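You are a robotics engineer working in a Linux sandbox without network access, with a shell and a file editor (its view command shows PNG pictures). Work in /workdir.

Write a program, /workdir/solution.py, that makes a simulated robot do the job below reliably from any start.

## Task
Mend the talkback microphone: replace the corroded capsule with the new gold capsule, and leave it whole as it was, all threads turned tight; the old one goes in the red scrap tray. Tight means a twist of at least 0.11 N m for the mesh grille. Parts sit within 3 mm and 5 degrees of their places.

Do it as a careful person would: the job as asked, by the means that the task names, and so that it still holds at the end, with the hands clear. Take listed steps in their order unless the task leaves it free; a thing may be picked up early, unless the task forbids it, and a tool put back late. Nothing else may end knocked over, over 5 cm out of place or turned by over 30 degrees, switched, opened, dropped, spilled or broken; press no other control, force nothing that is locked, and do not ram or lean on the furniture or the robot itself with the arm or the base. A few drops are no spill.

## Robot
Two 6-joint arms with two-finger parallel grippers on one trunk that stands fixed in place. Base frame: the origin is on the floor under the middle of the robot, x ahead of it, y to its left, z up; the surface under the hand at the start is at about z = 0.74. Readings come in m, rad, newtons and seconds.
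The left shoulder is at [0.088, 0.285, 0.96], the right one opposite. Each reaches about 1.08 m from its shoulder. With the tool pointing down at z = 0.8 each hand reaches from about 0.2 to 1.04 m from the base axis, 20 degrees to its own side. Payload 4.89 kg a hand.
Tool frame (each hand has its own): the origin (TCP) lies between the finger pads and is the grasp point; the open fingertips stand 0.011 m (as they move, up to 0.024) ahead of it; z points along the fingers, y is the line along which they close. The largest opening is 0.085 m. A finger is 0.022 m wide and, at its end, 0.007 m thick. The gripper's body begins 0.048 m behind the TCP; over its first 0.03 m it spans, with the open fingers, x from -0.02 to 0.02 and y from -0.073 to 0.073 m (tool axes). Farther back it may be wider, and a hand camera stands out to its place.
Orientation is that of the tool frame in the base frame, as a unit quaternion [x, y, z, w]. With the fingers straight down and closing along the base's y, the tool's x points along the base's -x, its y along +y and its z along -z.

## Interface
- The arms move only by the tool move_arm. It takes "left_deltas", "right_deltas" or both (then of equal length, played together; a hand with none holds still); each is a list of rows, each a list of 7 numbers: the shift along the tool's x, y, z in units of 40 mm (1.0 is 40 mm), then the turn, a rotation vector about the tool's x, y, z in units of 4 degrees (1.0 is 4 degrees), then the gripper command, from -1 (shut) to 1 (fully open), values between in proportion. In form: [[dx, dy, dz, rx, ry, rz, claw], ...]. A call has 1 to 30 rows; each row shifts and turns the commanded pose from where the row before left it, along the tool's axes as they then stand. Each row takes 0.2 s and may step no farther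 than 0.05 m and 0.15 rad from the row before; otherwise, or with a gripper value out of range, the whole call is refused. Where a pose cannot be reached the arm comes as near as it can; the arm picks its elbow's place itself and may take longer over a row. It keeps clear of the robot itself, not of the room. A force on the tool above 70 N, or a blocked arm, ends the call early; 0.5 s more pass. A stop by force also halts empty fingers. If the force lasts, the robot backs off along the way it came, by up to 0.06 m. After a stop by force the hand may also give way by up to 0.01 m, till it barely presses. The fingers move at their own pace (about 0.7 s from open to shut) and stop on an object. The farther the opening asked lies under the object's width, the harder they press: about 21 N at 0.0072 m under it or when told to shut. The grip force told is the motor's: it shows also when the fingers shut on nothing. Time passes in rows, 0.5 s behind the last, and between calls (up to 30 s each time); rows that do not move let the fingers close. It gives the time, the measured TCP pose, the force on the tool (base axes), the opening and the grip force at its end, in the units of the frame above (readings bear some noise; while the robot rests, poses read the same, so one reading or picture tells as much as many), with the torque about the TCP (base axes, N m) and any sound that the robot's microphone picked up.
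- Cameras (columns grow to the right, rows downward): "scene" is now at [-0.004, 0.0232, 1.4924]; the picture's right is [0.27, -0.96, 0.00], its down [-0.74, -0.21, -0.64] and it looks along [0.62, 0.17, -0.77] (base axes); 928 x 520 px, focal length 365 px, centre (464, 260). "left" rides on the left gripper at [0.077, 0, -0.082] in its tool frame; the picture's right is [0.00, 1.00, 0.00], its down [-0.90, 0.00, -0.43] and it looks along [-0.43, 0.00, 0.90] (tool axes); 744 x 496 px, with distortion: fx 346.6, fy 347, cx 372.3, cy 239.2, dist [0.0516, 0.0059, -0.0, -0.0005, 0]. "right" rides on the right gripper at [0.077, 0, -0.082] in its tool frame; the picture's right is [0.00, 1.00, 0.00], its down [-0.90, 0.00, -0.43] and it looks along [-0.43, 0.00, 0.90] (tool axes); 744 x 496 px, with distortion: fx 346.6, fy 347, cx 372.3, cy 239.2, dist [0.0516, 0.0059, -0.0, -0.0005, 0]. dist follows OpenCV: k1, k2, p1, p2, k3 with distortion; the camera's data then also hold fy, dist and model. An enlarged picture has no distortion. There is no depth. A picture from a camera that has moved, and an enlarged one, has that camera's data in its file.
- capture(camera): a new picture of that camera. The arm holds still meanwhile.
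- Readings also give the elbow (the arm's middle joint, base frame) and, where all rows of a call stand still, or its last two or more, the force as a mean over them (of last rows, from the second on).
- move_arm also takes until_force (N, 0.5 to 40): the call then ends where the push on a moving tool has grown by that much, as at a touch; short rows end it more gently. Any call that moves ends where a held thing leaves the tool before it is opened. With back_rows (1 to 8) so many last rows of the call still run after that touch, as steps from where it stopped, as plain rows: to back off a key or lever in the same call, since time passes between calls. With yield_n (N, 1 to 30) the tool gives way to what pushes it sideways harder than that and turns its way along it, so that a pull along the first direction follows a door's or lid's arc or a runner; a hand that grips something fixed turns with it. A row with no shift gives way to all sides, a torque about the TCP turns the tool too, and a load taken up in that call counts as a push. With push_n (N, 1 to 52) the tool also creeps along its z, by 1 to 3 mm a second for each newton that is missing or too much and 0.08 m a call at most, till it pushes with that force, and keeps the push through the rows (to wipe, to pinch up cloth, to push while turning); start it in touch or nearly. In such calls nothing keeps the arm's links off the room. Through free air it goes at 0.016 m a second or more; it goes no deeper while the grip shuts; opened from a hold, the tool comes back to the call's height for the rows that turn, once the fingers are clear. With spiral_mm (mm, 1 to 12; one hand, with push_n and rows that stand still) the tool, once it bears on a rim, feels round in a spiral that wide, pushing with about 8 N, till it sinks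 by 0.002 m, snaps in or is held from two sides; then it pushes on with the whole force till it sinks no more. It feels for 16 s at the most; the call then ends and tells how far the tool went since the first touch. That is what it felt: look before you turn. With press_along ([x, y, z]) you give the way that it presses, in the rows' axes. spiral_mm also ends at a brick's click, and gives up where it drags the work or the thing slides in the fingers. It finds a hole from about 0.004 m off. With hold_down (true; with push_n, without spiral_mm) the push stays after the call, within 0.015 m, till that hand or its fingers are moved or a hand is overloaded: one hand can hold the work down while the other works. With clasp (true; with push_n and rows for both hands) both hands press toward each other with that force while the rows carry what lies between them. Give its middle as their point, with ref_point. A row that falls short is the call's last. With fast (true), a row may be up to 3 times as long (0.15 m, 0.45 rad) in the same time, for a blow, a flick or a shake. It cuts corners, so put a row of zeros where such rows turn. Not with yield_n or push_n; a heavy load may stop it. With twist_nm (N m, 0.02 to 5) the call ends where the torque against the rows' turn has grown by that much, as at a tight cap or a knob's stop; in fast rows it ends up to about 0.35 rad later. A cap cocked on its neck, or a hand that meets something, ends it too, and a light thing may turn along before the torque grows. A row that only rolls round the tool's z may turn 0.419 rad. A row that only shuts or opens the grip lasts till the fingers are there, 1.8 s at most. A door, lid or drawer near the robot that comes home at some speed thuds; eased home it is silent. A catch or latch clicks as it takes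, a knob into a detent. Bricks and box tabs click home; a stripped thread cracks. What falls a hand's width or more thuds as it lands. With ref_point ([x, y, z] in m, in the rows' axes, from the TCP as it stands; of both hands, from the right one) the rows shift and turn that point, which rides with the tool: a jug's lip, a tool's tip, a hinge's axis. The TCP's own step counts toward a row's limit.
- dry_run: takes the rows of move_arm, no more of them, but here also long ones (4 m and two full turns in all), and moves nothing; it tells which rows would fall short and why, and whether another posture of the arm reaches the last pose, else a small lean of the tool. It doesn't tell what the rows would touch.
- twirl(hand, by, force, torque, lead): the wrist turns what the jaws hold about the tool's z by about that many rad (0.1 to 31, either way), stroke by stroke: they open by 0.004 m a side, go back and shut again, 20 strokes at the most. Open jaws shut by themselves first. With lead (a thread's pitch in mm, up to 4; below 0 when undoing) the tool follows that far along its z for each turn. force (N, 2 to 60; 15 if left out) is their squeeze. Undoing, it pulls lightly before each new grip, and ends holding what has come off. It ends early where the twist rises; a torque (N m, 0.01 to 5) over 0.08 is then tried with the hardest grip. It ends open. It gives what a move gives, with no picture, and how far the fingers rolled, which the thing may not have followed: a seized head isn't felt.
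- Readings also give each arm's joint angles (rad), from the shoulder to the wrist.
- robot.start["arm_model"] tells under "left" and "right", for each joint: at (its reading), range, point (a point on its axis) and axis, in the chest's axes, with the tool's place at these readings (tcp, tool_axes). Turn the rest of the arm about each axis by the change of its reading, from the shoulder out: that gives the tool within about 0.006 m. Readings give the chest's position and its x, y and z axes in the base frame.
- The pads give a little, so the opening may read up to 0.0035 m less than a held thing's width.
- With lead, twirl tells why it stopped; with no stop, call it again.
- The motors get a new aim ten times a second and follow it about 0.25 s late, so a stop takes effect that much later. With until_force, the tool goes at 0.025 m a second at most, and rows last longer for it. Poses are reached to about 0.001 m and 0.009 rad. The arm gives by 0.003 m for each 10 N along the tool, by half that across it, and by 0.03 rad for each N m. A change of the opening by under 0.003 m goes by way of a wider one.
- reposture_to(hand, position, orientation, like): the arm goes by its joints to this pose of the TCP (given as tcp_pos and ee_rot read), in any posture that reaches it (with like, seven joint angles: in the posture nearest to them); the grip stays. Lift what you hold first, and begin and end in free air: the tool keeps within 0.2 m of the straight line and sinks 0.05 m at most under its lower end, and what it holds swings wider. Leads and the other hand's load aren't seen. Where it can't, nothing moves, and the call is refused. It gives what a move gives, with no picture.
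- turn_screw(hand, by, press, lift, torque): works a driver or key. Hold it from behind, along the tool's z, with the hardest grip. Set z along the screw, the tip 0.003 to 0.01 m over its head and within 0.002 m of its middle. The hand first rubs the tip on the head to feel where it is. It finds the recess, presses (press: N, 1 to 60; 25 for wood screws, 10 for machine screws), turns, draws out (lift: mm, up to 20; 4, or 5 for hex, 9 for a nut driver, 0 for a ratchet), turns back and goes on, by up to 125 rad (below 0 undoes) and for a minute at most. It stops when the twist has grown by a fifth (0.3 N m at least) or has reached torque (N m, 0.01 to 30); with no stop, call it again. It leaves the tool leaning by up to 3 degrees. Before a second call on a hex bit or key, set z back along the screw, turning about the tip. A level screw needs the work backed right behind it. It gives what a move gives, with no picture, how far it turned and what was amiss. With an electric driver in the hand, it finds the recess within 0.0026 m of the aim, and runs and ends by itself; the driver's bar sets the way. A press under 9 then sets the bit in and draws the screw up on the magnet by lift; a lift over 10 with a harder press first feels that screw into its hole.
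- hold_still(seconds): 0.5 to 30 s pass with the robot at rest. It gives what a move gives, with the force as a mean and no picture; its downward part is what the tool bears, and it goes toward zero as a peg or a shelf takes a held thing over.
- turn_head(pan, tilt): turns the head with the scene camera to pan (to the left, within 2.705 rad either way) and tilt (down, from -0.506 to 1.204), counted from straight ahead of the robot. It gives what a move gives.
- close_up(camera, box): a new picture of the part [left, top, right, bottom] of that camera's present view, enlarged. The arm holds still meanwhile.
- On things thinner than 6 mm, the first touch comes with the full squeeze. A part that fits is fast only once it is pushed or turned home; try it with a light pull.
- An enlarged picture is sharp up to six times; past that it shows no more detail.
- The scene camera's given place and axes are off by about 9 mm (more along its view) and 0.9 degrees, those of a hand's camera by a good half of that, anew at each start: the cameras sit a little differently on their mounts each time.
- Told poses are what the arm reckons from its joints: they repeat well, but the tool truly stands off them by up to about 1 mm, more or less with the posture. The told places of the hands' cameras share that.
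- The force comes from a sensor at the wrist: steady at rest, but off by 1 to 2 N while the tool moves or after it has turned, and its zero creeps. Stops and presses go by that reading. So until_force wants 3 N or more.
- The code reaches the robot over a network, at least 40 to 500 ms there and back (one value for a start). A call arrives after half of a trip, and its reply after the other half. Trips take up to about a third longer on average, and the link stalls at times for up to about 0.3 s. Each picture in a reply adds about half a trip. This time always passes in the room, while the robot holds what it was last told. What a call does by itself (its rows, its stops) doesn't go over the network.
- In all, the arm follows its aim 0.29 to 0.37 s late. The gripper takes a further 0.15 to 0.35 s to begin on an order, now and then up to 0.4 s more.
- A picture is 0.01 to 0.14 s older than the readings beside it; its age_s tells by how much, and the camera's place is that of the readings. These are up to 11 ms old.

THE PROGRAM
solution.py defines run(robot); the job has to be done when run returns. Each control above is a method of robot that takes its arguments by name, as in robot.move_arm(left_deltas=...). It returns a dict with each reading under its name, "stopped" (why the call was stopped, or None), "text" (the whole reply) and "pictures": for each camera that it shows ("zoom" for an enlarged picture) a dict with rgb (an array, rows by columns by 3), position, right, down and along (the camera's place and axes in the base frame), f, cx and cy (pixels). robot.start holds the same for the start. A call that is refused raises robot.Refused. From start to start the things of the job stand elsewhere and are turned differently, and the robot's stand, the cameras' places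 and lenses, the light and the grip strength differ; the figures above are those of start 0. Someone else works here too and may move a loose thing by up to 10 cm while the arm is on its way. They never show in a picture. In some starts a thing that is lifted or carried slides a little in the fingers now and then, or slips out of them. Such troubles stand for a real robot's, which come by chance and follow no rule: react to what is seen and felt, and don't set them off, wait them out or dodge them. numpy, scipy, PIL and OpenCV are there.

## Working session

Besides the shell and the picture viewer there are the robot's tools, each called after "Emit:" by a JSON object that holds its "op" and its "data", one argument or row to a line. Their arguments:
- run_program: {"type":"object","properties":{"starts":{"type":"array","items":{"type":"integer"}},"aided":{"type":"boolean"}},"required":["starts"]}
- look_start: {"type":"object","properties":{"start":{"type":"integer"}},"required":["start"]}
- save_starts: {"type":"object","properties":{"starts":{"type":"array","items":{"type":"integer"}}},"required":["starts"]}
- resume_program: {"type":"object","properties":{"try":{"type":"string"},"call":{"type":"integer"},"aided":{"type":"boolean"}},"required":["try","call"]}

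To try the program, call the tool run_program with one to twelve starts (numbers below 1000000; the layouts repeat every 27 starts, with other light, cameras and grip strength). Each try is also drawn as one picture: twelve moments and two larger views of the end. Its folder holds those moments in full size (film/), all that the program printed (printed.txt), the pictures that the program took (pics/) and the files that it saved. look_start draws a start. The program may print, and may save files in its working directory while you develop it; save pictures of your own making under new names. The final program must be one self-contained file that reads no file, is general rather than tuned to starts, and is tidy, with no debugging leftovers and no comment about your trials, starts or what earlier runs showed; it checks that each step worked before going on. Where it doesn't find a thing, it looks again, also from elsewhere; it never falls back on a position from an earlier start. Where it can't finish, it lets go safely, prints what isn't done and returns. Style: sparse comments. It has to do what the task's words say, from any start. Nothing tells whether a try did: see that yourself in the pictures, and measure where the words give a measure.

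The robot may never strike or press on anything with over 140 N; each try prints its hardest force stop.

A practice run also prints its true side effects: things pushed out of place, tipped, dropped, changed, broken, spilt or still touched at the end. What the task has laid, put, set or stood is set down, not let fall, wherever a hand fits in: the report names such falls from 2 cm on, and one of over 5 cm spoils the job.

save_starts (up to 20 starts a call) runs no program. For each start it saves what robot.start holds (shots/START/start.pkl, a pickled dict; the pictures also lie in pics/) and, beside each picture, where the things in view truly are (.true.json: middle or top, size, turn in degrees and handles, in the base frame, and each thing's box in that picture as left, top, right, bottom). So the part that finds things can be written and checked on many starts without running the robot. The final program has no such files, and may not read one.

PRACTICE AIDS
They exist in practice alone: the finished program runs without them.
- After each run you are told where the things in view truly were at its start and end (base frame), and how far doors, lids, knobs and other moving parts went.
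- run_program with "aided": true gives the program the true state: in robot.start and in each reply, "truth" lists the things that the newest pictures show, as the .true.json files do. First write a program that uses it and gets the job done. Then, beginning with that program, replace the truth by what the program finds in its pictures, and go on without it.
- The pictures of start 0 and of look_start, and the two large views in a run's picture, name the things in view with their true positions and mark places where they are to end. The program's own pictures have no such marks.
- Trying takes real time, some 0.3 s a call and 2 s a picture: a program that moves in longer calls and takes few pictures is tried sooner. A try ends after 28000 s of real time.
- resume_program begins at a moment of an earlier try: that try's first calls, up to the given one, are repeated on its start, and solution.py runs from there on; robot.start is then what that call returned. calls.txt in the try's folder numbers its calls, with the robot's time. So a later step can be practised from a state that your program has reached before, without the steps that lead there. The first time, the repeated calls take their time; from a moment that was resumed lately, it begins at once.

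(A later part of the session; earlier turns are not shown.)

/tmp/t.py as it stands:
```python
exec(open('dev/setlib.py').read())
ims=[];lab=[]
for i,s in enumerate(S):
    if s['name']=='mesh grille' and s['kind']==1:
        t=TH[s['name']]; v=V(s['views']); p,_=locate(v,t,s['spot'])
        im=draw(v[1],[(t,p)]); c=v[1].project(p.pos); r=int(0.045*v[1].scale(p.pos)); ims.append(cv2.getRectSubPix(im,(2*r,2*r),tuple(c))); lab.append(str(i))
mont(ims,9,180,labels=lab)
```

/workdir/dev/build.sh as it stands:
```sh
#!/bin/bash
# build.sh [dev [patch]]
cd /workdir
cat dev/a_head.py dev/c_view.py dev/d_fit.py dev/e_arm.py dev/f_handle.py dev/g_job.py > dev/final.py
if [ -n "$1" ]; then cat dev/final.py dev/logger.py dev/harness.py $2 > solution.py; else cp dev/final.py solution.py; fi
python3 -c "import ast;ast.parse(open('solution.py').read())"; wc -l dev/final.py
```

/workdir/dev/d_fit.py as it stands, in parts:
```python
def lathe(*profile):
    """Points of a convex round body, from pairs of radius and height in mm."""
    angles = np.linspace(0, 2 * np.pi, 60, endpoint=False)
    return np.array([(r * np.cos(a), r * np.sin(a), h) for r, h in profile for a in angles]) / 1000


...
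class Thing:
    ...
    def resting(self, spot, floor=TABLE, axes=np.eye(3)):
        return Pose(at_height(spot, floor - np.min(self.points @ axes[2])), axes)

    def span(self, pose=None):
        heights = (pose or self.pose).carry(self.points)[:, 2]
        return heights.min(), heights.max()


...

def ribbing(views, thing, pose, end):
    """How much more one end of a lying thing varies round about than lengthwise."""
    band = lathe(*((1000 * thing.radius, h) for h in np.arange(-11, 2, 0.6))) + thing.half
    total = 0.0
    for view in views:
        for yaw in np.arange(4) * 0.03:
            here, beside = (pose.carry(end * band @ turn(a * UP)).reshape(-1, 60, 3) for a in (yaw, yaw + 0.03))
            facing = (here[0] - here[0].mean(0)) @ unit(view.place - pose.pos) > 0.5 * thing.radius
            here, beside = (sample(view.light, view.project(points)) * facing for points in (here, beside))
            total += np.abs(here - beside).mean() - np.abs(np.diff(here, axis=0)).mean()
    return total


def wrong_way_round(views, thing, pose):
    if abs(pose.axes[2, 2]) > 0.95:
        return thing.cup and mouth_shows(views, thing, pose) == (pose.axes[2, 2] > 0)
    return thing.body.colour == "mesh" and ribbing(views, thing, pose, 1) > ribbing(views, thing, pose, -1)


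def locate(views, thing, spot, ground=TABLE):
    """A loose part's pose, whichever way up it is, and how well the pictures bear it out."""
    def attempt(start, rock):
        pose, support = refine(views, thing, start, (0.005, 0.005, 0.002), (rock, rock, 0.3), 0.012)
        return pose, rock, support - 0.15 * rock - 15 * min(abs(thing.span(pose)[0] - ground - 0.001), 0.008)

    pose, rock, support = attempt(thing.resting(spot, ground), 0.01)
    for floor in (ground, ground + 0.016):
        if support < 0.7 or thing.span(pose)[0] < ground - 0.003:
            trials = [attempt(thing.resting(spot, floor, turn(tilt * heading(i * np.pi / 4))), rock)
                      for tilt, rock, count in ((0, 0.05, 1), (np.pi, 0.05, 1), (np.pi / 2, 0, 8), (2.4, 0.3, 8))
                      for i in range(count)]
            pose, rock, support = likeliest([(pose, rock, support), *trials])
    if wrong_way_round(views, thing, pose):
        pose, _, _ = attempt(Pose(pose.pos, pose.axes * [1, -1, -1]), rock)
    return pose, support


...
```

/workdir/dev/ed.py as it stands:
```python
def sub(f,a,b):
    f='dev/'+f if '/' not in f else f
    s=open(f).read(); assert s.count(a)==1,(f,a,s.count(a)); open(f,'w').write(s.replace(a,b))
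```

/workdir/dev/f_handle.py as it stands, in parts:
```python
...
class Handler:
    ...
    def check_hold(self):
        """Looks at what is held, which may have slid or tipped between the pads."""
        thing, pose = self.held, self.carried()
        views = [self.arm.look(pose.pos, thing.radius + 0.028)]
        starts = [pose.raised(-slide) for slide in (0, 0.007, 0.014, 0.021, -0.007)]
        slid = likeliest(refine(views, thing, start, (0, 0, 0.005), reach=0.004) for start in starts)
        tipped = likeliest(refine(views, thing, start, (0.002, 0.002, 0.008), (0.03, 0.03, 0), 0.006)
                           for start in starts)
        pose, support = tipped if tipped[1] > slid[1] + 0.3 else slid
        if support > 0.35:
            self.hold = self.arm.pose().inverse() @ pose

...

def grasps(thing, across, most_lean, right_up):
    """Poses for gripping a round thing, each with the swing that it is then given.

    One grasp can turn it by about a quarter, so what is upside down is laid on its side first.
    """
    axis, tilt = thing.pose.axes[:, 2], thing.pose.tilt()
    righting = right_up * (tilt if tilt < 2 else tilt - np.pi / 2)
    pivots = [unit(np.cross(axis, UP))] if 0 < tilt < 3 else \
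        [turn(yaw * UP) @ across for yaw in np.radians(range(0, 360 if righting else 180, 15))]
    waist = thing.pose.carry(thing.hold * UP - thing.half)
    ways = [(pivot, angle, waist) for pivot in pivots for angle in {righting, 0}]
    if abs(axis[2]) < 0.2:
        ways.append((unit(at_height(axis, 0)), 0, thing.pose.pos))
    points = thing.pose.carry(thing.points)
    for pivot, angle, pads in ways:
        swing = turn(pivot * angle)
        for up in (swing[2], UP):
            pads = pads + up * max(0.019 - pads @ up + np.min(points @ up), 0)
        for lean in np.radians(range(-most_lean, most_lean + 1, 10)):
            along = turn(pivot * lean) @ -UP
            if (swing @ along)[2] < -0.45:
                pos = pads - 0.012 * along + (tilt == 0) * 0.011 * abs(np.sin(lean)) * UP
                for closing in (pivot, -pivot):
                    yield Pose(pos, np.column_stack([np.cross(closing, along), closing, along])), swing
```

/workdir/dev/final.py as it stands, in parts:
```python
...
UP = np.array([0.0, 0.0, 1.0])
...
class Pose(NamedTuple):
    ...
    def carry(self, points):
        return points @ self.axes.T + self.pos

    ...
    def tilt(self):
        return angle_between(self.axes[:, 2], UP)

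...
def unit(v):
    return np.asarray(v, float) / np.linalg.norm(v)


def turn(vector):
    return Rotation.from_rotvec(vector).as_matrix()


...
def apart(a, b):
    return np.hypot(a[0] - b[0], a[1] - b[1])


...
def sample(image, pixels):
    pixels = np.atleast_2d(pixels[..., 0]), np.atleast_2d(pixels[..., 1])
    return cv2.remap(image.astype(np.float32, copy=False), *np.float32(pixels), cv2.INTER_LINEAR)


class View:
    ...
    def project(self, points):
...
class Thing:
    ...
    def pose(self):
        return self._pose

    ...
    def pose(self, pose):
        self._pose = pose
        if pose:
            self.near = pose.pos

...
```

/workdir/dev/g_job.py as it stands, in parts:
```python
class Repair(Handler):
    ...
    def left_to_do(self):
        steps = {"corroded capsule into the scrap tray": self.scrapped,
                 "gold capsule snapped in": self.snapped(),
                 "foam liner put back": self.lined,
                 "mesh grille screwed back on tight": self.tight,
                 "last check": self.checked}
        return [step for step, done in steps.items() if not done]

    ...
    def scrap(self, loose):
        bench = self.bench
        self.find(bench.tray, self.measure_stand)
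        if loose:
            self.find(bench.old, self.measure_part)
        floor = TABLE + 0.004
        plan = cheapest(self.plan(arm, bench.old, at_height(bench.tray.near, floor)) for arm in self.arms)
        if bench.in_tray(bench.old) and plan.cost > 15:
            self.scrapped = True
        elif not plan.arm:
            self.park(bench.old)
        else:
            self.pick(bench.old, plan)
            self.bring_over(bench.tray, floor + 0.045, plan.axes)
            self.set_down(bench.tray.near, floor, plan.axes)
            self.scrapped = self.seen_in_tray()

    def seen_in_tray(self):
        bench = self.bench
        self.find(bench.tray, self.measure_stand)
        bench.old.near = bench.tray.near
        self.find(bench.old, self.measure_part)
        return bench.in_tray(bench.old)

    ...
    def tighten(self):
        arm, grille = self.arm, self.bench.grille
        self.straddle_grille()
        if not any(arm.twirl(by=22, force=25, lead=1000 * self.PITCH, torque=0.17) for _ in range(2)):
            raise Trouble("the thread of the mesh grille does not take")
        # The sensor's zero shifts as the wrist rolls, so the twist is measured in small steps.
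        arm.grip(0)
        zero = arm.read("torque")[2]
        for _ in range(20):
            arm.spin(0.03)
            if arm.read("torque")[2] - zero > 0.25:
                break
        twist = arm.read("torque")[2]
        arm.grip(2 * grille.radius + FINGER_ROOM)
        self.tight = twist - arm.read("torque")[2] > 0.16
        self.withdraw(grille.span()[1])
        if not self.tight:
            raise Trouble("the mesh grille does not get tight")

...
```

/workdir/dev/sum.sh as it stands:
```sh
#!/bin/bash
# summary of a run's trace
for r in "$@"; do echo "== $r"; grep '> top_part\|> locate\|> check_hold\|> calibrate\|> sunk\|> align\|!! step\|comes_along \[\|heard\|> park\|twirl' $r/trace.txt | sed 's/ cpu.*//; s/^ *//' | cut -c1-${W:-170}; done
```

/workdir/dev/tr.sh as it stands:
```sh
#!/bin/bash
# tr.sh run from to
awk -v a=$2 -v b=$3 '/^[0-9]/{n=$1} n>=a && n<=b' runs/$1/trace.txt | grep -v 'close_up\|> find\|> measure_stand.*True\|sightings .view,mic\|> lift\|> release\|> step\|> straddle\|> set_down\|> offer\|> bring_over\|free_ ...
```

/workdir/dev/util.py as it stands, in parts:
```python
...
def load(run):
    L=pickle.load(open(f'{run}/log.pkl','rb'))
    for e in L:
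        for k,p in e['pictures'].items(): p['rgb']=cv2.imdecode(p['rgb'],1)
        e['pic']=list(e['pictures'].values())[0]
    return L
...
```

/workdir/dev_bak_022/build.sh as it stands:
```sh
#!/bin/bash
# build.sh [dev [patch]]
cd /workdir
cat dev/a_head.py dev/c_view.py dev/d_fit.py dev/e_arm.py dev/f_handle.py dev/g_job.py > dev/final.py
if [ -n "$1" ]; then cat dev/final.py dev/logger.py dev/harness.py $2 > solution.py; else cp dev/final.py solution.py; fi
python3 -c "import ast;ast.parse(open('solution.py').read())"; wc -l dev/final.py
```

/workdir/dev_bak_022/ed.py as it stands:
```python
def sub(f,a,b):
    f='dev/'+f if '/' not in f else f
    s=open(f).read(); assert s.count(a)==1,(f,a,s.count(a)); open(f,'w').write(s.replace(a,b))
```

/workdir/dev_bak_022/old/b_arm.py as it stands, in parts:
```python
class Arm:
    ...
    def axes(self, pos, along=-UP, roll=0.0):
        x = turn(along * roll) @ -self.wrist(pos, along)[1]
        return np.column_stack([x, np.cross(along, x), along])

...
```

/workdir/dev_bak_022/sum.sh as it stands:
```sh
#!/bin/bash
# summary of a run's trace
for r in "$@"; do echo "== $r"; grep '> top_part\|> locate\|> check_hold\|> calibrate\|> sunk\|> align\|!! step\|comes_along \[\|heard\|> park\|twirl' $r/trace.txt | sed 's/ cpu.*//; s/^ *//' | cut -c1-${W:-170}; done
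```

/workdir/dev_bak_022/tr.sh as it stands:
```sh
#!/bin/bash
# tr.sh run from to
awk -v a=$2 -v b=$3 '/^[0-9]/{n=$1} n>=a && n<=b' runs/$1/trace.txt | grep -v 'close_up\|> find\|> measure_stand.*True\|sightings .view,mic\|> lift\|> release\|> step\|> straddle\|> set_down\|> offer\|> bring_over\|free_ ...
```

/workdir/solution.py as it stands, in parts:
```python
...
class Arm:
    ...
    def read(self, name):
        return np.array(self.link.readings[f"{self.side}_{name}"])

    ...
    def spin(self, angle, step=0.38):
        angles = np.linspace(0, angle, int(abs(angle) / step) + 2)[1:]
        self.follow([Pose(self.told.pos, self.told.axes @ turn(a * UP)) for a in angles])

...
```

```bash
cd /workdir && R=1 W=200 dev/tr.sh 025_start12 221 222 | grep refine | cut -c1-60,90-200 | head; W=150 dev/sum.sh runs/025_start12 | sed -n '14,70p'
```

```text
 > refine [mesh grille,P([0.4796 0.0604 0.7837],89.7)] -> [P,0.4823]  ERR mesh grille [-0.4  0.4  2.9] tilt 89.7/90
 > refine [mesh grille,P([0.4796 0.0604 0.7767],89.7)] -> [P,0.4765]  ERR mesh grille [-0.4  0.4  2.3] tilt 89.7/90
 > refine [mesh grille,P([0.4796 0.0604 0.7697],89.7)] -> [P,0.4966]  ERR mesh grille [ -0.4   0.4 -14.3] tilt 89.7/90
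 > refine [mesh grille,P([0.4796 0.0604 0.7627],89.7)] -> [P,0.4974]  ERR mesh grille [ -0.4   0.4 -14.7] tilt 89.7/90
 > refine [mesh grille,P([0.4796 0.0604 0.7907],89.7)] -> [P,0.6358]  ERR mesh grille [-0.4  0.4 12.8] tilt 89.7/90
 > refine [mesh grille,P([0.4796 0.0604 0.7837],89.7)] -> [P,0.6869]  ERR mesh grille [-2.7  1.5  7.7] tilt 89.8/90
 > refine [mesh grille,P([0.4796 0.0604 0.7767],89.7)] -> [P,0.4948]  ERR mesh grille [-1.1  2.3 -1.3] tilt 89.0/90
 > refine [mesh grille,P([0.4796 0.0604 0.7697],89.7)] -> [P,0.5391]  ERR mesh grille [-0.1  2.3 -5.2] tilt 90.0/90
 > refine [mesh grille,P([0.4796 0.0604 0.7627],89.7)] -> [P,0.5775]  ERR mesh grille [ -3.7   3.4 -16.3] tilt 90.5/90
 > refine [mesh grille,P([0.4796 0.0604 0.7907],89.7)] -> [P,0.6924]  ERR mesh grille [-2.6  1.6  7.8] tilt 89.6/90
> check_hold [] -> None  hold [ 0.0587 -0.001  19.2092] ERR corroded capsule [-0.4 -0.1  1.1] tilt 0.1/0
> locate [corroded capsule,[ 0.7528 -0.072   0.7709]] -> [P([ 0.7527 -0.0723  0.7624],0.4),0.8646]  ERR corroded capsule [-0.3 -0.3  1.4] tilt 0.4/0
> top_part [] -> None 
> locate [gold capsule,[0.7613 0.0872 0.7656]] -> [P([0.7612 0.0877 0.7582],0.2),0.9314]  ERR gold capsule [ 0.2 -0.3  1.2] tilt 0.2/0
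> align [] -> None  miss [0.5911 0.2107 0.9083]
> check_hold [] -> None  hold [ 0.3696 -0.0001 19.8247] ERR gold capsule [-0.6 -0.   1.1] tilt 0.4/1
> align [] -> None  miss [-0.5148  0.3566 -1.1222]
109 snap_in move_arm 223.6 left [0.6419, 0.0576, 0.8381] q6 0.091 F [-1.05, 0.43, 5.34] Tz 0.02 gap 0.0241 42.2 {'push_n': 10, 'press_along': [-0.006,
> sunk [,0.8000] -> True  foot 0.8013
> top_part [] -> gold capsule 
> locate [foam liner,[0.6395 0.2199 0.7632]] -> [P([0.6397 0.2198 0.7573],0.4),0.9682]  ERR foam liner [-0.3 -0.2  0.3] tilt 0.4/0
> align [] -> None  miss [-0.3222 -0.4777 -0.6125]
> check_hold [] -> None  hold [ 2.6246  0.0075 11.7836] ERR foam liner [0.2 0.  6.6] tilt 89.1/91
> check_hold [] -> None  hold [ 2.7302  0.0077 11.696 ] ERR foam liner [ 0.2 -0.1  6.5] tilt 89.2/91
> check_hold [] -> None  hold [ 2.7641  0.0078 11.6681] ERR foam liner [ 0.2 -0.1  6.6] tilt 89.1/91
> park [,foam liner] -> None 
> locate [foam liner,[0.6395 0.2198 0.7591]] -> [P([0.6395 0.2198 0.7568],90.0),0.9704]  ERR foam liner [-0.5 -0.2  0.8] tilt 90.0/90
> align [] -> None  miss [ 0.0399  0.2642 -0.3821]
> check_hold [] -> None  hold [ 1.3154  0.0004 14.2981] ERR foam liner [ 0.1 -0.   5.2] tilt 0.2/179
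> check_hold [] -> None  hold [ 1.5904  0.0005 14.1355] ERR foam liner [ 0.2 -0.1  4.9] tilt 0.2/180
> check_hold [] -> None  hold [ 1.7108  0.0005 14.0643] ERR foam liner [ 0.3 -0.1  5. ] tilt 0.2/180
> park [,foam liner] -> None 
> locate [foam liner,[0.6402 0.2196 0.7646]] -> [P([0.64   0.2198 0.758 ],179.7),0.9489]  ERR foam liner [-0.  -0.2  1. ] tilt 179.7/180
> align [] -> None  miss [-0.3387  0.2695  0.0482]
> check_hold [] -> None  hold [ 0.4681  0.5546 15.6739] ERR foam liner [-0.1  1.1  0.3] tilt 92.0/91
> park [,foam liner] -> None 
> locate [foam liner,[0.6419 0.2197 0.7591]] -> [P([0.6408 0.2203 0.7569],90.0),0.9796]  ERR foam liner [-0.2  0.3  0.9] tilt 90.0/90
> align [] -> None  miss [-0.1572 -0.28    0.0899]
> check_hold [] -> None  hold [ 1.8355  0.2494 16.1935] ERR foam liner [-0.7  0.4  0.5] tilt 0.7/1
> park [,foam liner] -> None 
> locate [foam liner,[0.6401 0.2205 0.7626]] -> [P([0.6401 0.2203 0.7576],0.5),0.9673]  ERR foam liner [0.1 0.3 0.6] tilt 0.5/0
> align [] -> None  miss [-0.0497  0.0881 -0.5767]
> check_hold [] -> None  hold [-0.0323  0.0023 14.9695] ERR foam liner [-0.1  0.1  0.4] tilt 0.4/1
> align [] -> None  miss [-0.385  -0.5509  0.0305]
> sunk [,0.8080] -> True  foot 0.8082
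> top_part [] -> foam liner 
> locate [mesh grille,[0.4798 0.0591 0.7925]] -> [P([0.4801 0.0591 0.7702],0.4),0.9182]  ERR mesh grille [0.1 0.1 0.2] tilt 0.4/0
> align [] -> None  miss [-0.432   0.2376 -1.8109]
> check_hold [] -> None  hold [ 6.341   0.0017 -0.2453] ERR mesh grille [-0.4  0.4 12.8] tilt 89.7/90
> check_hold [] -> None  hold [ 6.3328  0.0017 -0.2385] ERR mesh grille [-0.2  0.3 12.9] tilt 89.9/90
> check_hold [] -> None  hold [ 6.244   0.0016 -0.1642] ERR mesh grille [-0.2  0.3 12.8] tilt 89.8/90
!! step the place for the mesh grille is not free
> check_hold [] -> None  hold [ 6.3465  0.0017 -0.2498] ERR mesh grille [-1.   0.6 12.7] tilt 89.8/90
> check_hold [] -> None  hold [ 6.696   0.002  -0.5418] ERR mesh grille [-0.5  0.7 13.4] tilt 89.8/90
> check_hold [] -> None  hold [ 6.6785  0.002  -0.5272] ERR mesh grille [-0.5  0.2 13.4] tilt 89.8/90
> check_hold [] -> None  hold [ 6.5408  0.0021 -0.4116] ERR mesh grille [-0.5  0.3 13.3] tilt 90.0/90
> check_hold [] -> None  hold [ 6.0574  0.0023 -0.006 ] ERR mesh grille [-0.2 -0.2 12.6] tilt 90.0/90
> check_hold [] -> None  hold [ 6.0718  0.0023 -0.0181] ERR mesh grille [-0.1 -0.3 12.7] tilt 90.0/90
> check_hold [] -> None  hold [ 6.8236  0.002  -0.649 ] ERR mesh grille [-0.4 -0.  13.2] tilt 90.0/90
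> check_hold [] -> None  hold [ 6.4864  0.0021 -0.366 ] ERR mesh grille [-0.5  0.1 13.3] tilt 90.0/90
> check_hold [] -> None  hold [ 6.4201  0.0021 -0.3104] ERR mesh grille [-0.5  0.1 13.2] tilt 90.0/90
> top_part [] -> foam liner 
> locate [mesh grille,[0.4774 0.0596 0.7731]] -> [P([0.4781 0.0579 0.7616],90.0),0.6524]  ERR mesh grille [ 0.1 -0.1 -0.4] tilt 90.0/90
> align [] -> None  miss [-0.5722 -0.3415  0.1048]
> check_hold [] -> None  hold [ 2.1761  0.     14.98  ] ERR mesh grille [0.  0.7 0.6] tilt 0.3/1
> park [,mesh grille] -> None 
> locate [mesh grille,[0.4808 0.0608 0.7925]] -> [P([0.4811 0.0609 0.7701],0.5),0.9222]  ERR mesh grille [0.1 0.9 0.1] tilt 0.5/0
```

```bash
cd /workdir && python3 - <<'E'
import sys; sys.path.insert(0,'dev')
from ed import sub
sub('f_handle.py','        if support > 0.35:\n            self.hold','        if support > 0.35 and pose.tilt() < 0.6:\n            self.hold')
E
cat > /tmp/turns.py <<'E'
import pickle,glob,sys,numpy as np
for r in sorted(sum((glob.glob(a) for a in sys.argv[1:]),[])):
    try: L=pickle.load(open(r+'/log.pkl','rb'))
    except Exception: continue
    last=None;o=[]
    for e in L:
        T=(e.get('truth') or {}).get('talkback microphone')
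        if not T: continue
        k=[k for k in T if 'turn' in k or 'yaw' in k][0]; a=T[k]
        if last is not None and abs((a-last+180)%360-180)>1.5: o.append((e['n'],e['tag'].split('/')[0],(a-last+180)%360-180))
        last=a
    print(r,o)
E
python3 /tmp/turns.py 'runs/018*' 'runs/021*' 'runs/022*' 'runs/025*'; W=220 dev/tr.sh 025_start3 180 200 | grep -A1 tighten
```

```text
runs/018_start0 []
runs/018_start1 []
runs/018_start11 [(46, 'put_aside', -110.0)]
runs/021_start10 []
runs/021_start12 []
runs/021_start13 []
runs/021_start14 []
runs/021_start15 []
runs/021_start17 [(168, 'top_part', -3.0)]
runs/021_start2 []
runs/021_start22 []
runs/021_start25 [(174, 'top_part', -2.0)]
runs/021_start3 [(188, 'top_part', -9.0)]
runs/021_start5 []
runs/021_start9 []
runs/022_start16 []
runs/022_start18 []
runs/022_start19 []
runs/022_start20 [(204, 'top_part', -4.0)]
runs/022_start21 []
runs/022_start23 []
runs/022_start6 []
runs/022_start7 []
runs/022_start8 []
runs/025_start0 []
runs/025_start11 [(54, 'put_aside', 2.0)]
runs/025_start12 [(323, 'top_part', -2.0)]
runs/025_start15 [(231, 'top_part', -2.0)]
runs/025_start20 []
runs/025_start3 [(198, 'top_part', -8.0)]
runs/025_start5 [(253, 'top_part', -6.0)]
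runs/025_start7 []
183 tighten/straddle move_arm 409.0 left [0.7131, 0.1608, 0.9057] q6 -0.002 F [0.3, 0.7, 0.1] Tz 0.01 gap 0.0627 0.1  
185 tighten/straddle move_arm 413.6 left [0.713, 0.1607, 0.8459] q6 -0.002 F [0.5, -0.4, 0.0] Tz 0.01 gap 0.0627 0.1 {'until_force': 7} 
186 tighten/straddle/align move_arm 414.9 left [0.7116, 0.1617, 0.8474] q6 0.007 F [0.2, -0.3, -0.3] Tz 0.01 gap 0.0627 0.2  
187 tighten/straddle/align move_arm 416.2 left [0.7132, 0.1609, 0.8476] q6 -0.005 F [0.1, -0.6, 0.0] Tz -0.01 gap 0.0627 0.1  
188 tighten/straddle/align move_arm 417.5 left [0.7119, 0.1608, 0.8476] q6 0.0 F [0.4, -0.2, 0.0] Tz -0.01 gap 0.0627 0.1  
 > align [] -> None  miss [-0.4389 -0.1697  0.0801]
189 tighten twirl 487.2 left [0.7127, 0.1608, 0.8473] q6 -2.618 F [1.7, 0.88, 0.37] Tz -0.04 gap 0.0651 0.0 {'by': 22, 'force': 25, 'lead': 1.0, 'torque': 0.17} ['fingers rolled: 18.326', 'strokes: 7']
 T mesh grille [0.713, 0.161, 0.829] -68.0 0 [0.798, 0.859]
190 tighten twirl 511.8 left [0.7126, 0.1613, 0.8481] q6 0.005 F [0.72, -0.28, -0.01] Tz 0.0 gap 0.064 0.0 {'by': 22, 'force': 25, 'lead': 1.0, 'torque': 0.17} ['fingers rolled: 0.314', 'strokes: 2', 'stopped: the twist 
 T talkback microphone [0.713, 0.161, 0.774] -107.0 0 [0.74, 0.808]
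--
191 tighten move_arm 514.3 left [0.7126, 0.1612, 0.8482] q6 0.005 F [0.63, -0.23, 0.03] Tz 0.02 gap 0.0431 42.3  
192 tighten move_arm 515.6 left [0.7126, 0.1613, 0.8482] q6 -0.014 F [0.4, -0.2, -0.8] Tz 0.19 gap 0.0431 42.9  
193 tighten move_arm 516.9 left [0.7126, 0.1613, 0.8482] q6 -0.044 F [0.8, -0.3, 0.1] Tz 0.19 gap 0.0431 43.2  
194 tighten move_arm 518.2 left [0.7125, 0.1613, 0.8482] q6 -0.066 F [0.0, 0.0, -0.1] Tz 0.54 gap 0.0431 43.0  
 T talkback microphone [0.713, 0.161, 0.774] -108.0 0 [0.74, 0.808]
195 tighten move_arm 519.9 left [0.7125, 0.1614, 0.8483] q6 -0.086 F [0.23, -0.05, -0.28] Tz 0.0 gap 0.0627 0.0  
196 tighten move_arm 522.2 left [0.7124, 0.1608, 0.9023] q6 -0.084 F [0.1, -0.1, -0.7] Tz -0.02 gap 0.0627 0.1  
 > tighten [] -> None 
197 top_part/find/measure_stand move_arm 524.4 left [0.7124, 0.1606, 0.9101] q6 0.005 F [0.1, -0.1, -0.9] Tz -0.02 gap 0.0847 0.1  
```

```bash
cd /workdir && for r in 025_start15 025_start0 025_start11 025_start7; do echo == $r; awk '/tighten twirl/{p=1} /> tighten/{p=0} p' runs/$r/trace.txt | sed "s/{'by[^}]*}//; s/^ *//" | cut -c1-330; done; cat dev/harness.py | head -30
```

```text
== 025_start15
222 tighten twirl 506.8 left [0.7017, 0.2105, 0.8453] q6 -2.618 F [2.6, 1.42, -2.88] Tz -0.04 gap 0.064 0.1  ['fingers rolled: 18.326', 'strokes: 7']
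T mesh grille [0.701, 0.21, 0.829] -126.0 0 [0.798, 0.859]
223 tighten twirl 529.6 left [0.7016, 0.2104, 0.8456] q6 0.068 F [-0.05, 0.13, 0.06] Tz -0.01 gap 0.064 0.1  ['fingers rolled: 0.332', 'strokes: 2', 'stopped: the twist at the wrist rose to the torque asked for']
T talkback microphone [0.701, 0.21, 0.774] -166.0 0 [0.74, 0.808]
T mesh grille [0.701, 0.21, 0.828] -153.0 0 [0.798, 0.859]
224 tighten move_arm 531.7 left [0.7016, 0.2104, 0.8456] q6 0.068 F [0.06, 0.11, 0.08] Tz -0.01 gap 0.0428 29.4  
225 tighten move_arm 532.8 left [0.7016, 0.2104, 0.8456] q6 0.047 F [0.0, -0.1, -0.2] Tz 0.18 gap 0.0428 29.4  
226 tighten move_arm 533.8 left [0.7016, 0.2104, 0.8456] q6 0.017 F [0.1, 0.0, 0.0] Tz 0.18 gap 0.0428 29.7  
227 tighten move_arm 534.8 left [0.7016, 0.2104, 0.8456] q6 -0.005 F [0.3, -0.1, 0.0] Tz 0.53 gap 0.0428 29.7  
228 tighten move_arm 536.2 left [0.7016, 0.2104, 0.8456] q6 -0.019 F [0.26, 0.14, -0.03] Tz -0.01 gap 0.0632 0.0  
229 tighten move_arm 538.3 left [0.7015, 0.2107, 0.9021] q6 -0.019 F [0.2, 0.1, -0.5] Tz -0.01 gap 0.0632 0.1  
== 025_start0
199 tighten twirl 478.2 left [0.6434, 0.2148, 0.8447] q6 -2.613 F [-3.67, -0.23, -1.49] Tz 0.2 gap 0.0644 0.0  ['fingers rolled: 18.326', 'strokes: 7']
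T mesh grille [0.644, 0.215, 0.829] -99.0 0 [0.798, 0.859]
200 tighten twirl 503.4 left [0.6436, 0.2148, 0.8452] q6 0.03 F [0.02, -0.1, -0.52] Tz -0.01 gap 0.0644 0.0  ['fingers rolled: 0.314', 'strokes: 2', 'stopped: the twist at the wrist rose to the torque asked for']
T mesh grille [0.644, 0.215, 0.828] -127.0 0 [0.798, 0.859]
201 tighten move_arm 505.8 left [0.6436, 0.2148, 0.8453] q6 0.03 F [-0.13, -0.25, -0.16] Tz -0.03 gap 0.0433 20.6  
202 tighten move_arm 506.9 left [0.6436, 0.2148, 0.8453] q6 0.009 F [-0.1, -0.6, 0.6] Tz 0.18 gap 0.0433 20.5  
203 tighten move_arm 508.1 left [0.6436, 0.2148, 0.8453] q6 -0.021 F [0.2, -1.1, 0.3] Tz 0.18 gap 0.0433 20.7  
204 tighten move_arm 509.2 left [0.6436, 0.2148, 0.8453] q6 -0.052 F [-0.5, -0.2, 0.0] Tz 0.19 gap 0.0433 20.7  
205 tighten move_arm 510.4 left [0.6436, 0.2148, 0.8453] q6 -0.079 F [0.2, 0.2, 0.9] Tz 0.3 gap 0.0433 20.4  
206 tighten move_arm 511.9 left [0.6436, 0.2148, 0.8453] q6 -0.087 F [0.16, 0.21, 0.51] Tz 0.0 gap 0.0631 0.0  
207 tighten move_arm 514.1 left [0.6432, 0.2148, 0.9019] q6 -0.087 F [-0.3, 0.0, -0.6] Tz -0.01 gap 0.0631 0.1  
== 025_start11
212 tighten twirl 486.3 right [0.6897, -0.2775, 0.8444] q6 2.616 F [5.83, -3.09, 6.37] Tz -0.03 gap 0.0644 0.0  ['fingers rolled: 18.326', 'strokes: 7']
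T mesh grille [0.69, -0.278, 0.829] -143.0 0 [0.798, 0.859]
213 tighten twirl 509.9 right [0.6894, -0.2774, 0.8446] q6 -0.086 F [-0.41, 0.03, -0.72] Tz -0.02 gap 0.0651 0.0  ['fingers rolled: 0.157', 'strokes: 2', 'stopped: the twist at the wrist rose to the torque asked for']
T mesh grille [0.69, -0.278, 0.828] -172.0 0 [0.798, 0.859]
214 tighten move_arm 512.2 right [0.6895, -0.2774, 0.8448] q6 -0.086 F [-0.26, 0.06, -0.57] Tz 0.0 gap 0.043 40.5  
215 tighten move_arm 513.2 right [0.6894, -0.2774, 0.8448] q6 -0.065 F [-0.3, -0.2, -1.0] Tz 0.48 gap 0.043 40.5  
216 tighten move_arm 514.8 right [0.6894, -0.2774, 0.8448] q6 -0.051 F [-0.44, 0.18, -0.89] Tz -0.02 gap 0.0633 0.1  
T talkback microphone [0.69, -0.278, 0.774] -168.0 0 [0.74, 0.808]
217 tighten move_arm 516.9 right [0.6894, -0.2773, 0.9016] q6 -0.051 F [-0.2, 0.0, -1.3] Tz 0.0 gap 0.0633 0.1  
== 025_start7
200 tighten twirl 484.7 left [0.646, 0.1584, 0.8425] q6 -2.615 F [-0.58, 2.52, 3.44] Tz 0.03 gap 0.0648 0.0  ['fingers rolled: 18.326', 'strokes: 7']
T mesh grille [0.646, 0.158, 0.829] -80.0 0 [0.798, 0.859]
201 tighten twirl 508.7 left [0.6459, 0.1584, 0.8429] q6 0.091 F [0.05, 0.03, -0.3] Tz 0.01 gap 0.0648 0.1  ['fingers rolled: 0.297', 'strokes: 2', 'stopped: the twist at the wrist rose to the torque asked for']
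T mesh grille [0.646, 0.158, 0.828] -106.0 0 [0.798, 0.859]
202 tighten move_arm 511.3 left [0.6458, 0.1584, 0.8429] q6 0.091 F [0.04, -0.03, -0.21] Tz 0.01 gap 0.044 38.1  
203 tighten move_arm 512.6 left [0.6458, 0.1584, 0.8429] q6 0.07 F [-0.1, -0.3, -0.4] Tz 0.2 gap 0.044 37.6  
204 tighten move_arm 513.8 left [0.6458, 0.1584, 0.8428] q6 0.037 F [0.3, -0.4, -0.1] Tz 0.2 gap 0.044 37.2  
205 tighten move_arm 515.0 left [0.6458, 0.1584, 0.8428] q6 0.007 F [0.0, -0.4, -0.2] Tz 0.2 gap 0.044 37.3  
206 tighten move_arm 516.2 left [0.6454, 0.1586, 0.8429] q6 -0.021 F [-1.9, 0.5, 0.4] Tz 0.28 gap 0.044 36.8  
207 tighten move_arm 518.1 left [0.6453, 0.1586, 0.8429] q6 -0.03 F [-0.54, 0.16, 0.11] Tz 0.01 gap 0.0629 0.0  
208 tighten move_arm 520.3 left [0.6459, 0.1587, 0.9017] q6 -0.03 F [0.3, -0.1, -0.7] Tz 0.0 gap 0.0629 0.1  

import sys as _sys, time as _time, traceback as _tb
_run=run
def _fmt(x):
    if isinstance(x,Thing): return x.name
    if isinstance(x,Plan): return f'Plan({x.cost:.2f},{x.arm and x.arm.side},{x.grasp and _fmt(x.grasp)},roll {x.arm and x.arm.roll(x.grasp).round(2)},{x.spot})'
    if isinstance(x,Pose): return f'P({x.pos},{np.degrees(x.tilt()):.1f})'
    if isinstance(x,Arm): return x.side
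    if isinstance(x,View): return 'view'
    if isinstance(x,(float,np.floating)): return f'{x:.4f}'
    if isinstance(x,np.ndarray): return str(x) if x.ndim==1 else 'M'
    if isinstance(x,(list,tuple)): return '['+','.join(_fmt(y) for y in x)+']'
    if callable(x): return getattr(x,'__name__','f')
    return str(x) if not isinstance(x,(Handler,Bench)) else ''
def run(robot):
    L=Logged(robot); stack=[]; G=globals()
    TN={'microphone':'talkback microphone','scrap tray':'red scrap tray'}
    def err(t,p):
        T=L.truth.get(TN.get(t.name,t.name))
        return f" ERR {t.name} {((p.pos-T['centre'])*1000).round(1)} tilt {np.degrees(p.tilt()):.1f}/{T['tilt']}" if T and p else ''
    def wrap(f,name):
        def g(*a,**k):
            stack.append(name); L.tag='/'.join(stack[1:]); t=_time.process_time()
            try: r=f(*a,**k)
            except Trouble as e: L.say('  '*len(stack),'!!',name,e); raise
            finally: stack.pop(); L.tag='/'.join(stack[1:])
            if name=='refine' and (('locate' in stack) or (stack[-1]=='top_part' and r[1]<0.4) or (stack[-1]=='check_hold' and r[1]<0.3)): return r
            x=''
            if name in('refine','locate'): x=err(a[1],r[0]); a=a[1:3]
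            if name=='check_hold': x=f' hold {a[0].hold.pos*1000}'+err(a[0].held,a[0].carried())
```

```bash
cd /workdir && grep -l crack runs/*/trace.txt | head; grep -oh "heard: [a-z, ]*" runs/02[1-5]*/trace.txt | sort | uniq -c; python3 - <<'E'
import sys; sys.path.insert(0,'dev')
from ed import sub
sub('g_job.py','            self.scrapped = self.seen_in_tray()','            self.scrapped = self.scrapped or self.seen_in_tray()')
sub('g_job.py','"last check": self.checked','"last check of the microphone and the tray": self.checked')
sub('g_job.py','''        for _ in range(20):
            arm.spin(0.03)''','''        for _ in range(25):
            arm.spin(0.018)''')
E
bash dev/build.sh; awk 'length>104{print FILENAME":"FNR": "length": "$0}' dev/[a-g]_*.py | grep -v '^dev/b_'; python3 - <<'E'
import ast,re
from collections import Counter
s=open('/workdir/solution.py').read(); t=ast.parse(s); w=Counter(re.findall(r'\w+',s))
print('once:',[n.name for n in ast.walk(t) if isinstance(n,(ast.FunctionDef,ast.ClassDef)) and w[n.name]<2])
for f in ast.walk(t):
    if isinstance(f,ast.FunctionDef):
        st={n.id for n in ast.walk(f) if isinstance(n,ast.Name) and isinstance(n.ctx,ast.Store)}|{a.arg for a in f.args.args}; ld={n.id for n in ast.walk(f) if isinstance(n,ast.Name) and isinstance(n.ctx,ast.Load)}
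        if st-ld-{'_','self'}: print(f.name,st-ld-{'_','self'})
st={n.attr for n in ast.walk(t) if isinstance(n,ast.Attribute) and isinstance(n.ctx,ast.Store)}; ld={n.attr for n in ast.walk(t) if isinstance(n,ast.Attribute) and isinstance(n.ctx,ast.Load)}
print(st-ld)
E
```

```text
     52 heard: pop
     49 heard: snap
     22 heard: thud
      1 heard: thud, thud
1353 dev/final.py
dev/d_fit.py:152: 108:         weave = np.hstack([view.masks["weave"][view.covered([pose.carry(thing.points)])] for view in views])
dev/d_fit.py:165: 109:     grid = at_height(around, TABLE + thing.level) + np.stack(np.meshgrid(offsets, offsets, [0]), -1)[:, :, 0]
dev/d_fit.py:213: 112:             here, beside = (pose.carry(end * band @ turn(a * UP)).reshape(-1, 60, 3) for a in (yaw, yaw + 0.03))
dev/d_fit.py:215: 107:             here, beside = (sample(view.light, view.project(points)) * facing for points in (here, beside))
dev/d_fit.py:223: 107:     return thing.body.colour == "mesh" and ribbing(views, thing, pose, 1) > ribbing(views, thing, pose, -1)
dev/d_fit.py:230: 109:         return pose, rock, support - 0.15 * rock - 15 * min(abs(thing.span(pose)[0] - ground - 0.001), 0.008)
dev/d_fit.py:236: 113:                       for tilt, rock, count in ((0, 0.05, 1), (np.pi, 0.05, 1), (np.pi / 2, 0, 8), (2.4, 0.3, 8))
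dev/d_fit.py:262: 107:     return Thing(name, Looks(colour, [can, peg]), Looks(colour, [can]), hold=0.024, seat=0.06, depth=0.008)
dev/d_fit.py:278: 105:     corners = [lathe((6, 0), (8, 6), (8, 24))[::4] + corner for corner in box((-32, 32), (-42, 42), [0])]
dev/e_arm.py:180: 105:         return [thing for thing in (self.mic, self.tray, *self.parts) if thing.pose and thing is not but]
dev/e_arm.py:198: 105:         known = sample(view.covered([thing.pose.carry(thing.points) for thing in self.placed()]), pixels)
dev/f_handle.py:149: 106:             pose, support = likeliest(refine([view], thing, start, (0.01, 0.01, slack), (0, 0, 0.4), 0.02)
dev/f_handle.py:188: 108:         return lean + lean ** 2 + 0.03 * abs(arm.roll(pose)) + 1e4 * np.sum(np.maximum(0.01 - room, 0) ** 2)
dev/f_handle.py:214: 115:             cost += 15 * sum(apart(other.pos, grasp.pos) < 0.025 and abs(other.axes[:, 1] @ grasp.axes[:, 1]) > 0.8
dev/f_handle.py:216: 108:             if not any(self.bench.meets_tray(*arm.balls(grasp, width + room)) for room in (0, FINGER_ROOM)):
dev/f_handle.py:356: 107:         plan = cheapest(self.plan(arm, thing, self.bench.free_spot(thing, [arm, self.arms[0]]), lean, True)
dev/g_job.py:111: 106:         plan = cheapest(self.plan(arm, bench.old, at_height(bench.tray.near, floor)) for arm in self.arms)
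once: ['run', '__matmul__']
set()
```

```bash
cd /workdir && python3 - <<'E'
import sys; sys.path.insert(0,'dev')
from ed import sub
s=open('dev/d_fit.py').read()
a=s.index('def ribbing'); b=s.index('def wrong_way_round')
sub('d_fit.py', s[a:b], '''def ribbing(views, thing, pose, end):
    """How much more one end of a lying thing varies round about than lengthwise."""
    band = end * (lathe(*((1000 * thing.radius, h) for h in np.arange(-11, 2, 0.6))) + thing.half)
    bands = np.array([pose.carry(band @ turn(0.03 * i * UP)).reshape(-1, 60, 3) for i in range(5)])
    spokes = bands[0, 0] - bands[0, 0].mean(0)
    total = 0.0
    for view in views:
        facing = spokes @ unit(view.place - pose.pos) > 0.5 * thing.radius
        light = np.array([sample(view.light, pixels) for pixels in view.project(bands)]) * facing
        total += np.abs(np.diff(light, axis=0)).mean() - np.abs(np.diff(light, axis=1)).mean()
    return total


''')
sub('d_fit.py','''    pose, rock, support = attempt(thing.resting(spot, ground), 0.01)
''','''    postures = (0, 0.05, 1), (np.pi, 0.05, 1), (np.pi / 2, 0, 8), (2.4, 0.3, 8)
    pose, rock, support = attempt(thing.resting(spot, ground), 0.01)
''')
sub('d_fit.py','''                      for tilt, rock, count in ((0, 0.05, 1), (np.pi, 0.05, 1), (np.pi / 2, 0, 8), (2.4, 0.3, 8))
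                      for i in range(count)]''','''                      for tilt, rock, headings in postures for i in range(headings)]''')
sub('d_fit.py','''        return pose, rock, support - 0.15 * rock - 15 * min(abs(thing.span(pose)[0] - ground - 0.001), 0.008)
''','''        afloat = abs(thing.span(pose)[0] - ground - 0.001)
        return pose, rock, support - 0.15 * rock - 15 * min(afloat, 0.008)
''')
sub('f_handle.py','''            cost += 15 * sum(apart(other.pos, grasp.pos) < 0.025 and abs(other.axes[:, 1] @ grasp.axes[:, 1]) > 0.8
                             for other in self.blocked_grasps)
''','''            cost += 15 * sum(alike(grasp, other) for other in self.blocked_grasps)
''')
sub('f_handle.py','''def grasps(thing''','''def alike(grasp, other):
    return apart(grasp.pos, other.pos) < 0.025 and abs(grasp.axes[:, 1] @ other.axes[:, 1]) > 0.8


def grasps(thing''')
E
python3 /tmp/t.py; bash dev/build.sh; cp -r dev dev_bak_026
```

```text
1357 dev/final.py
```

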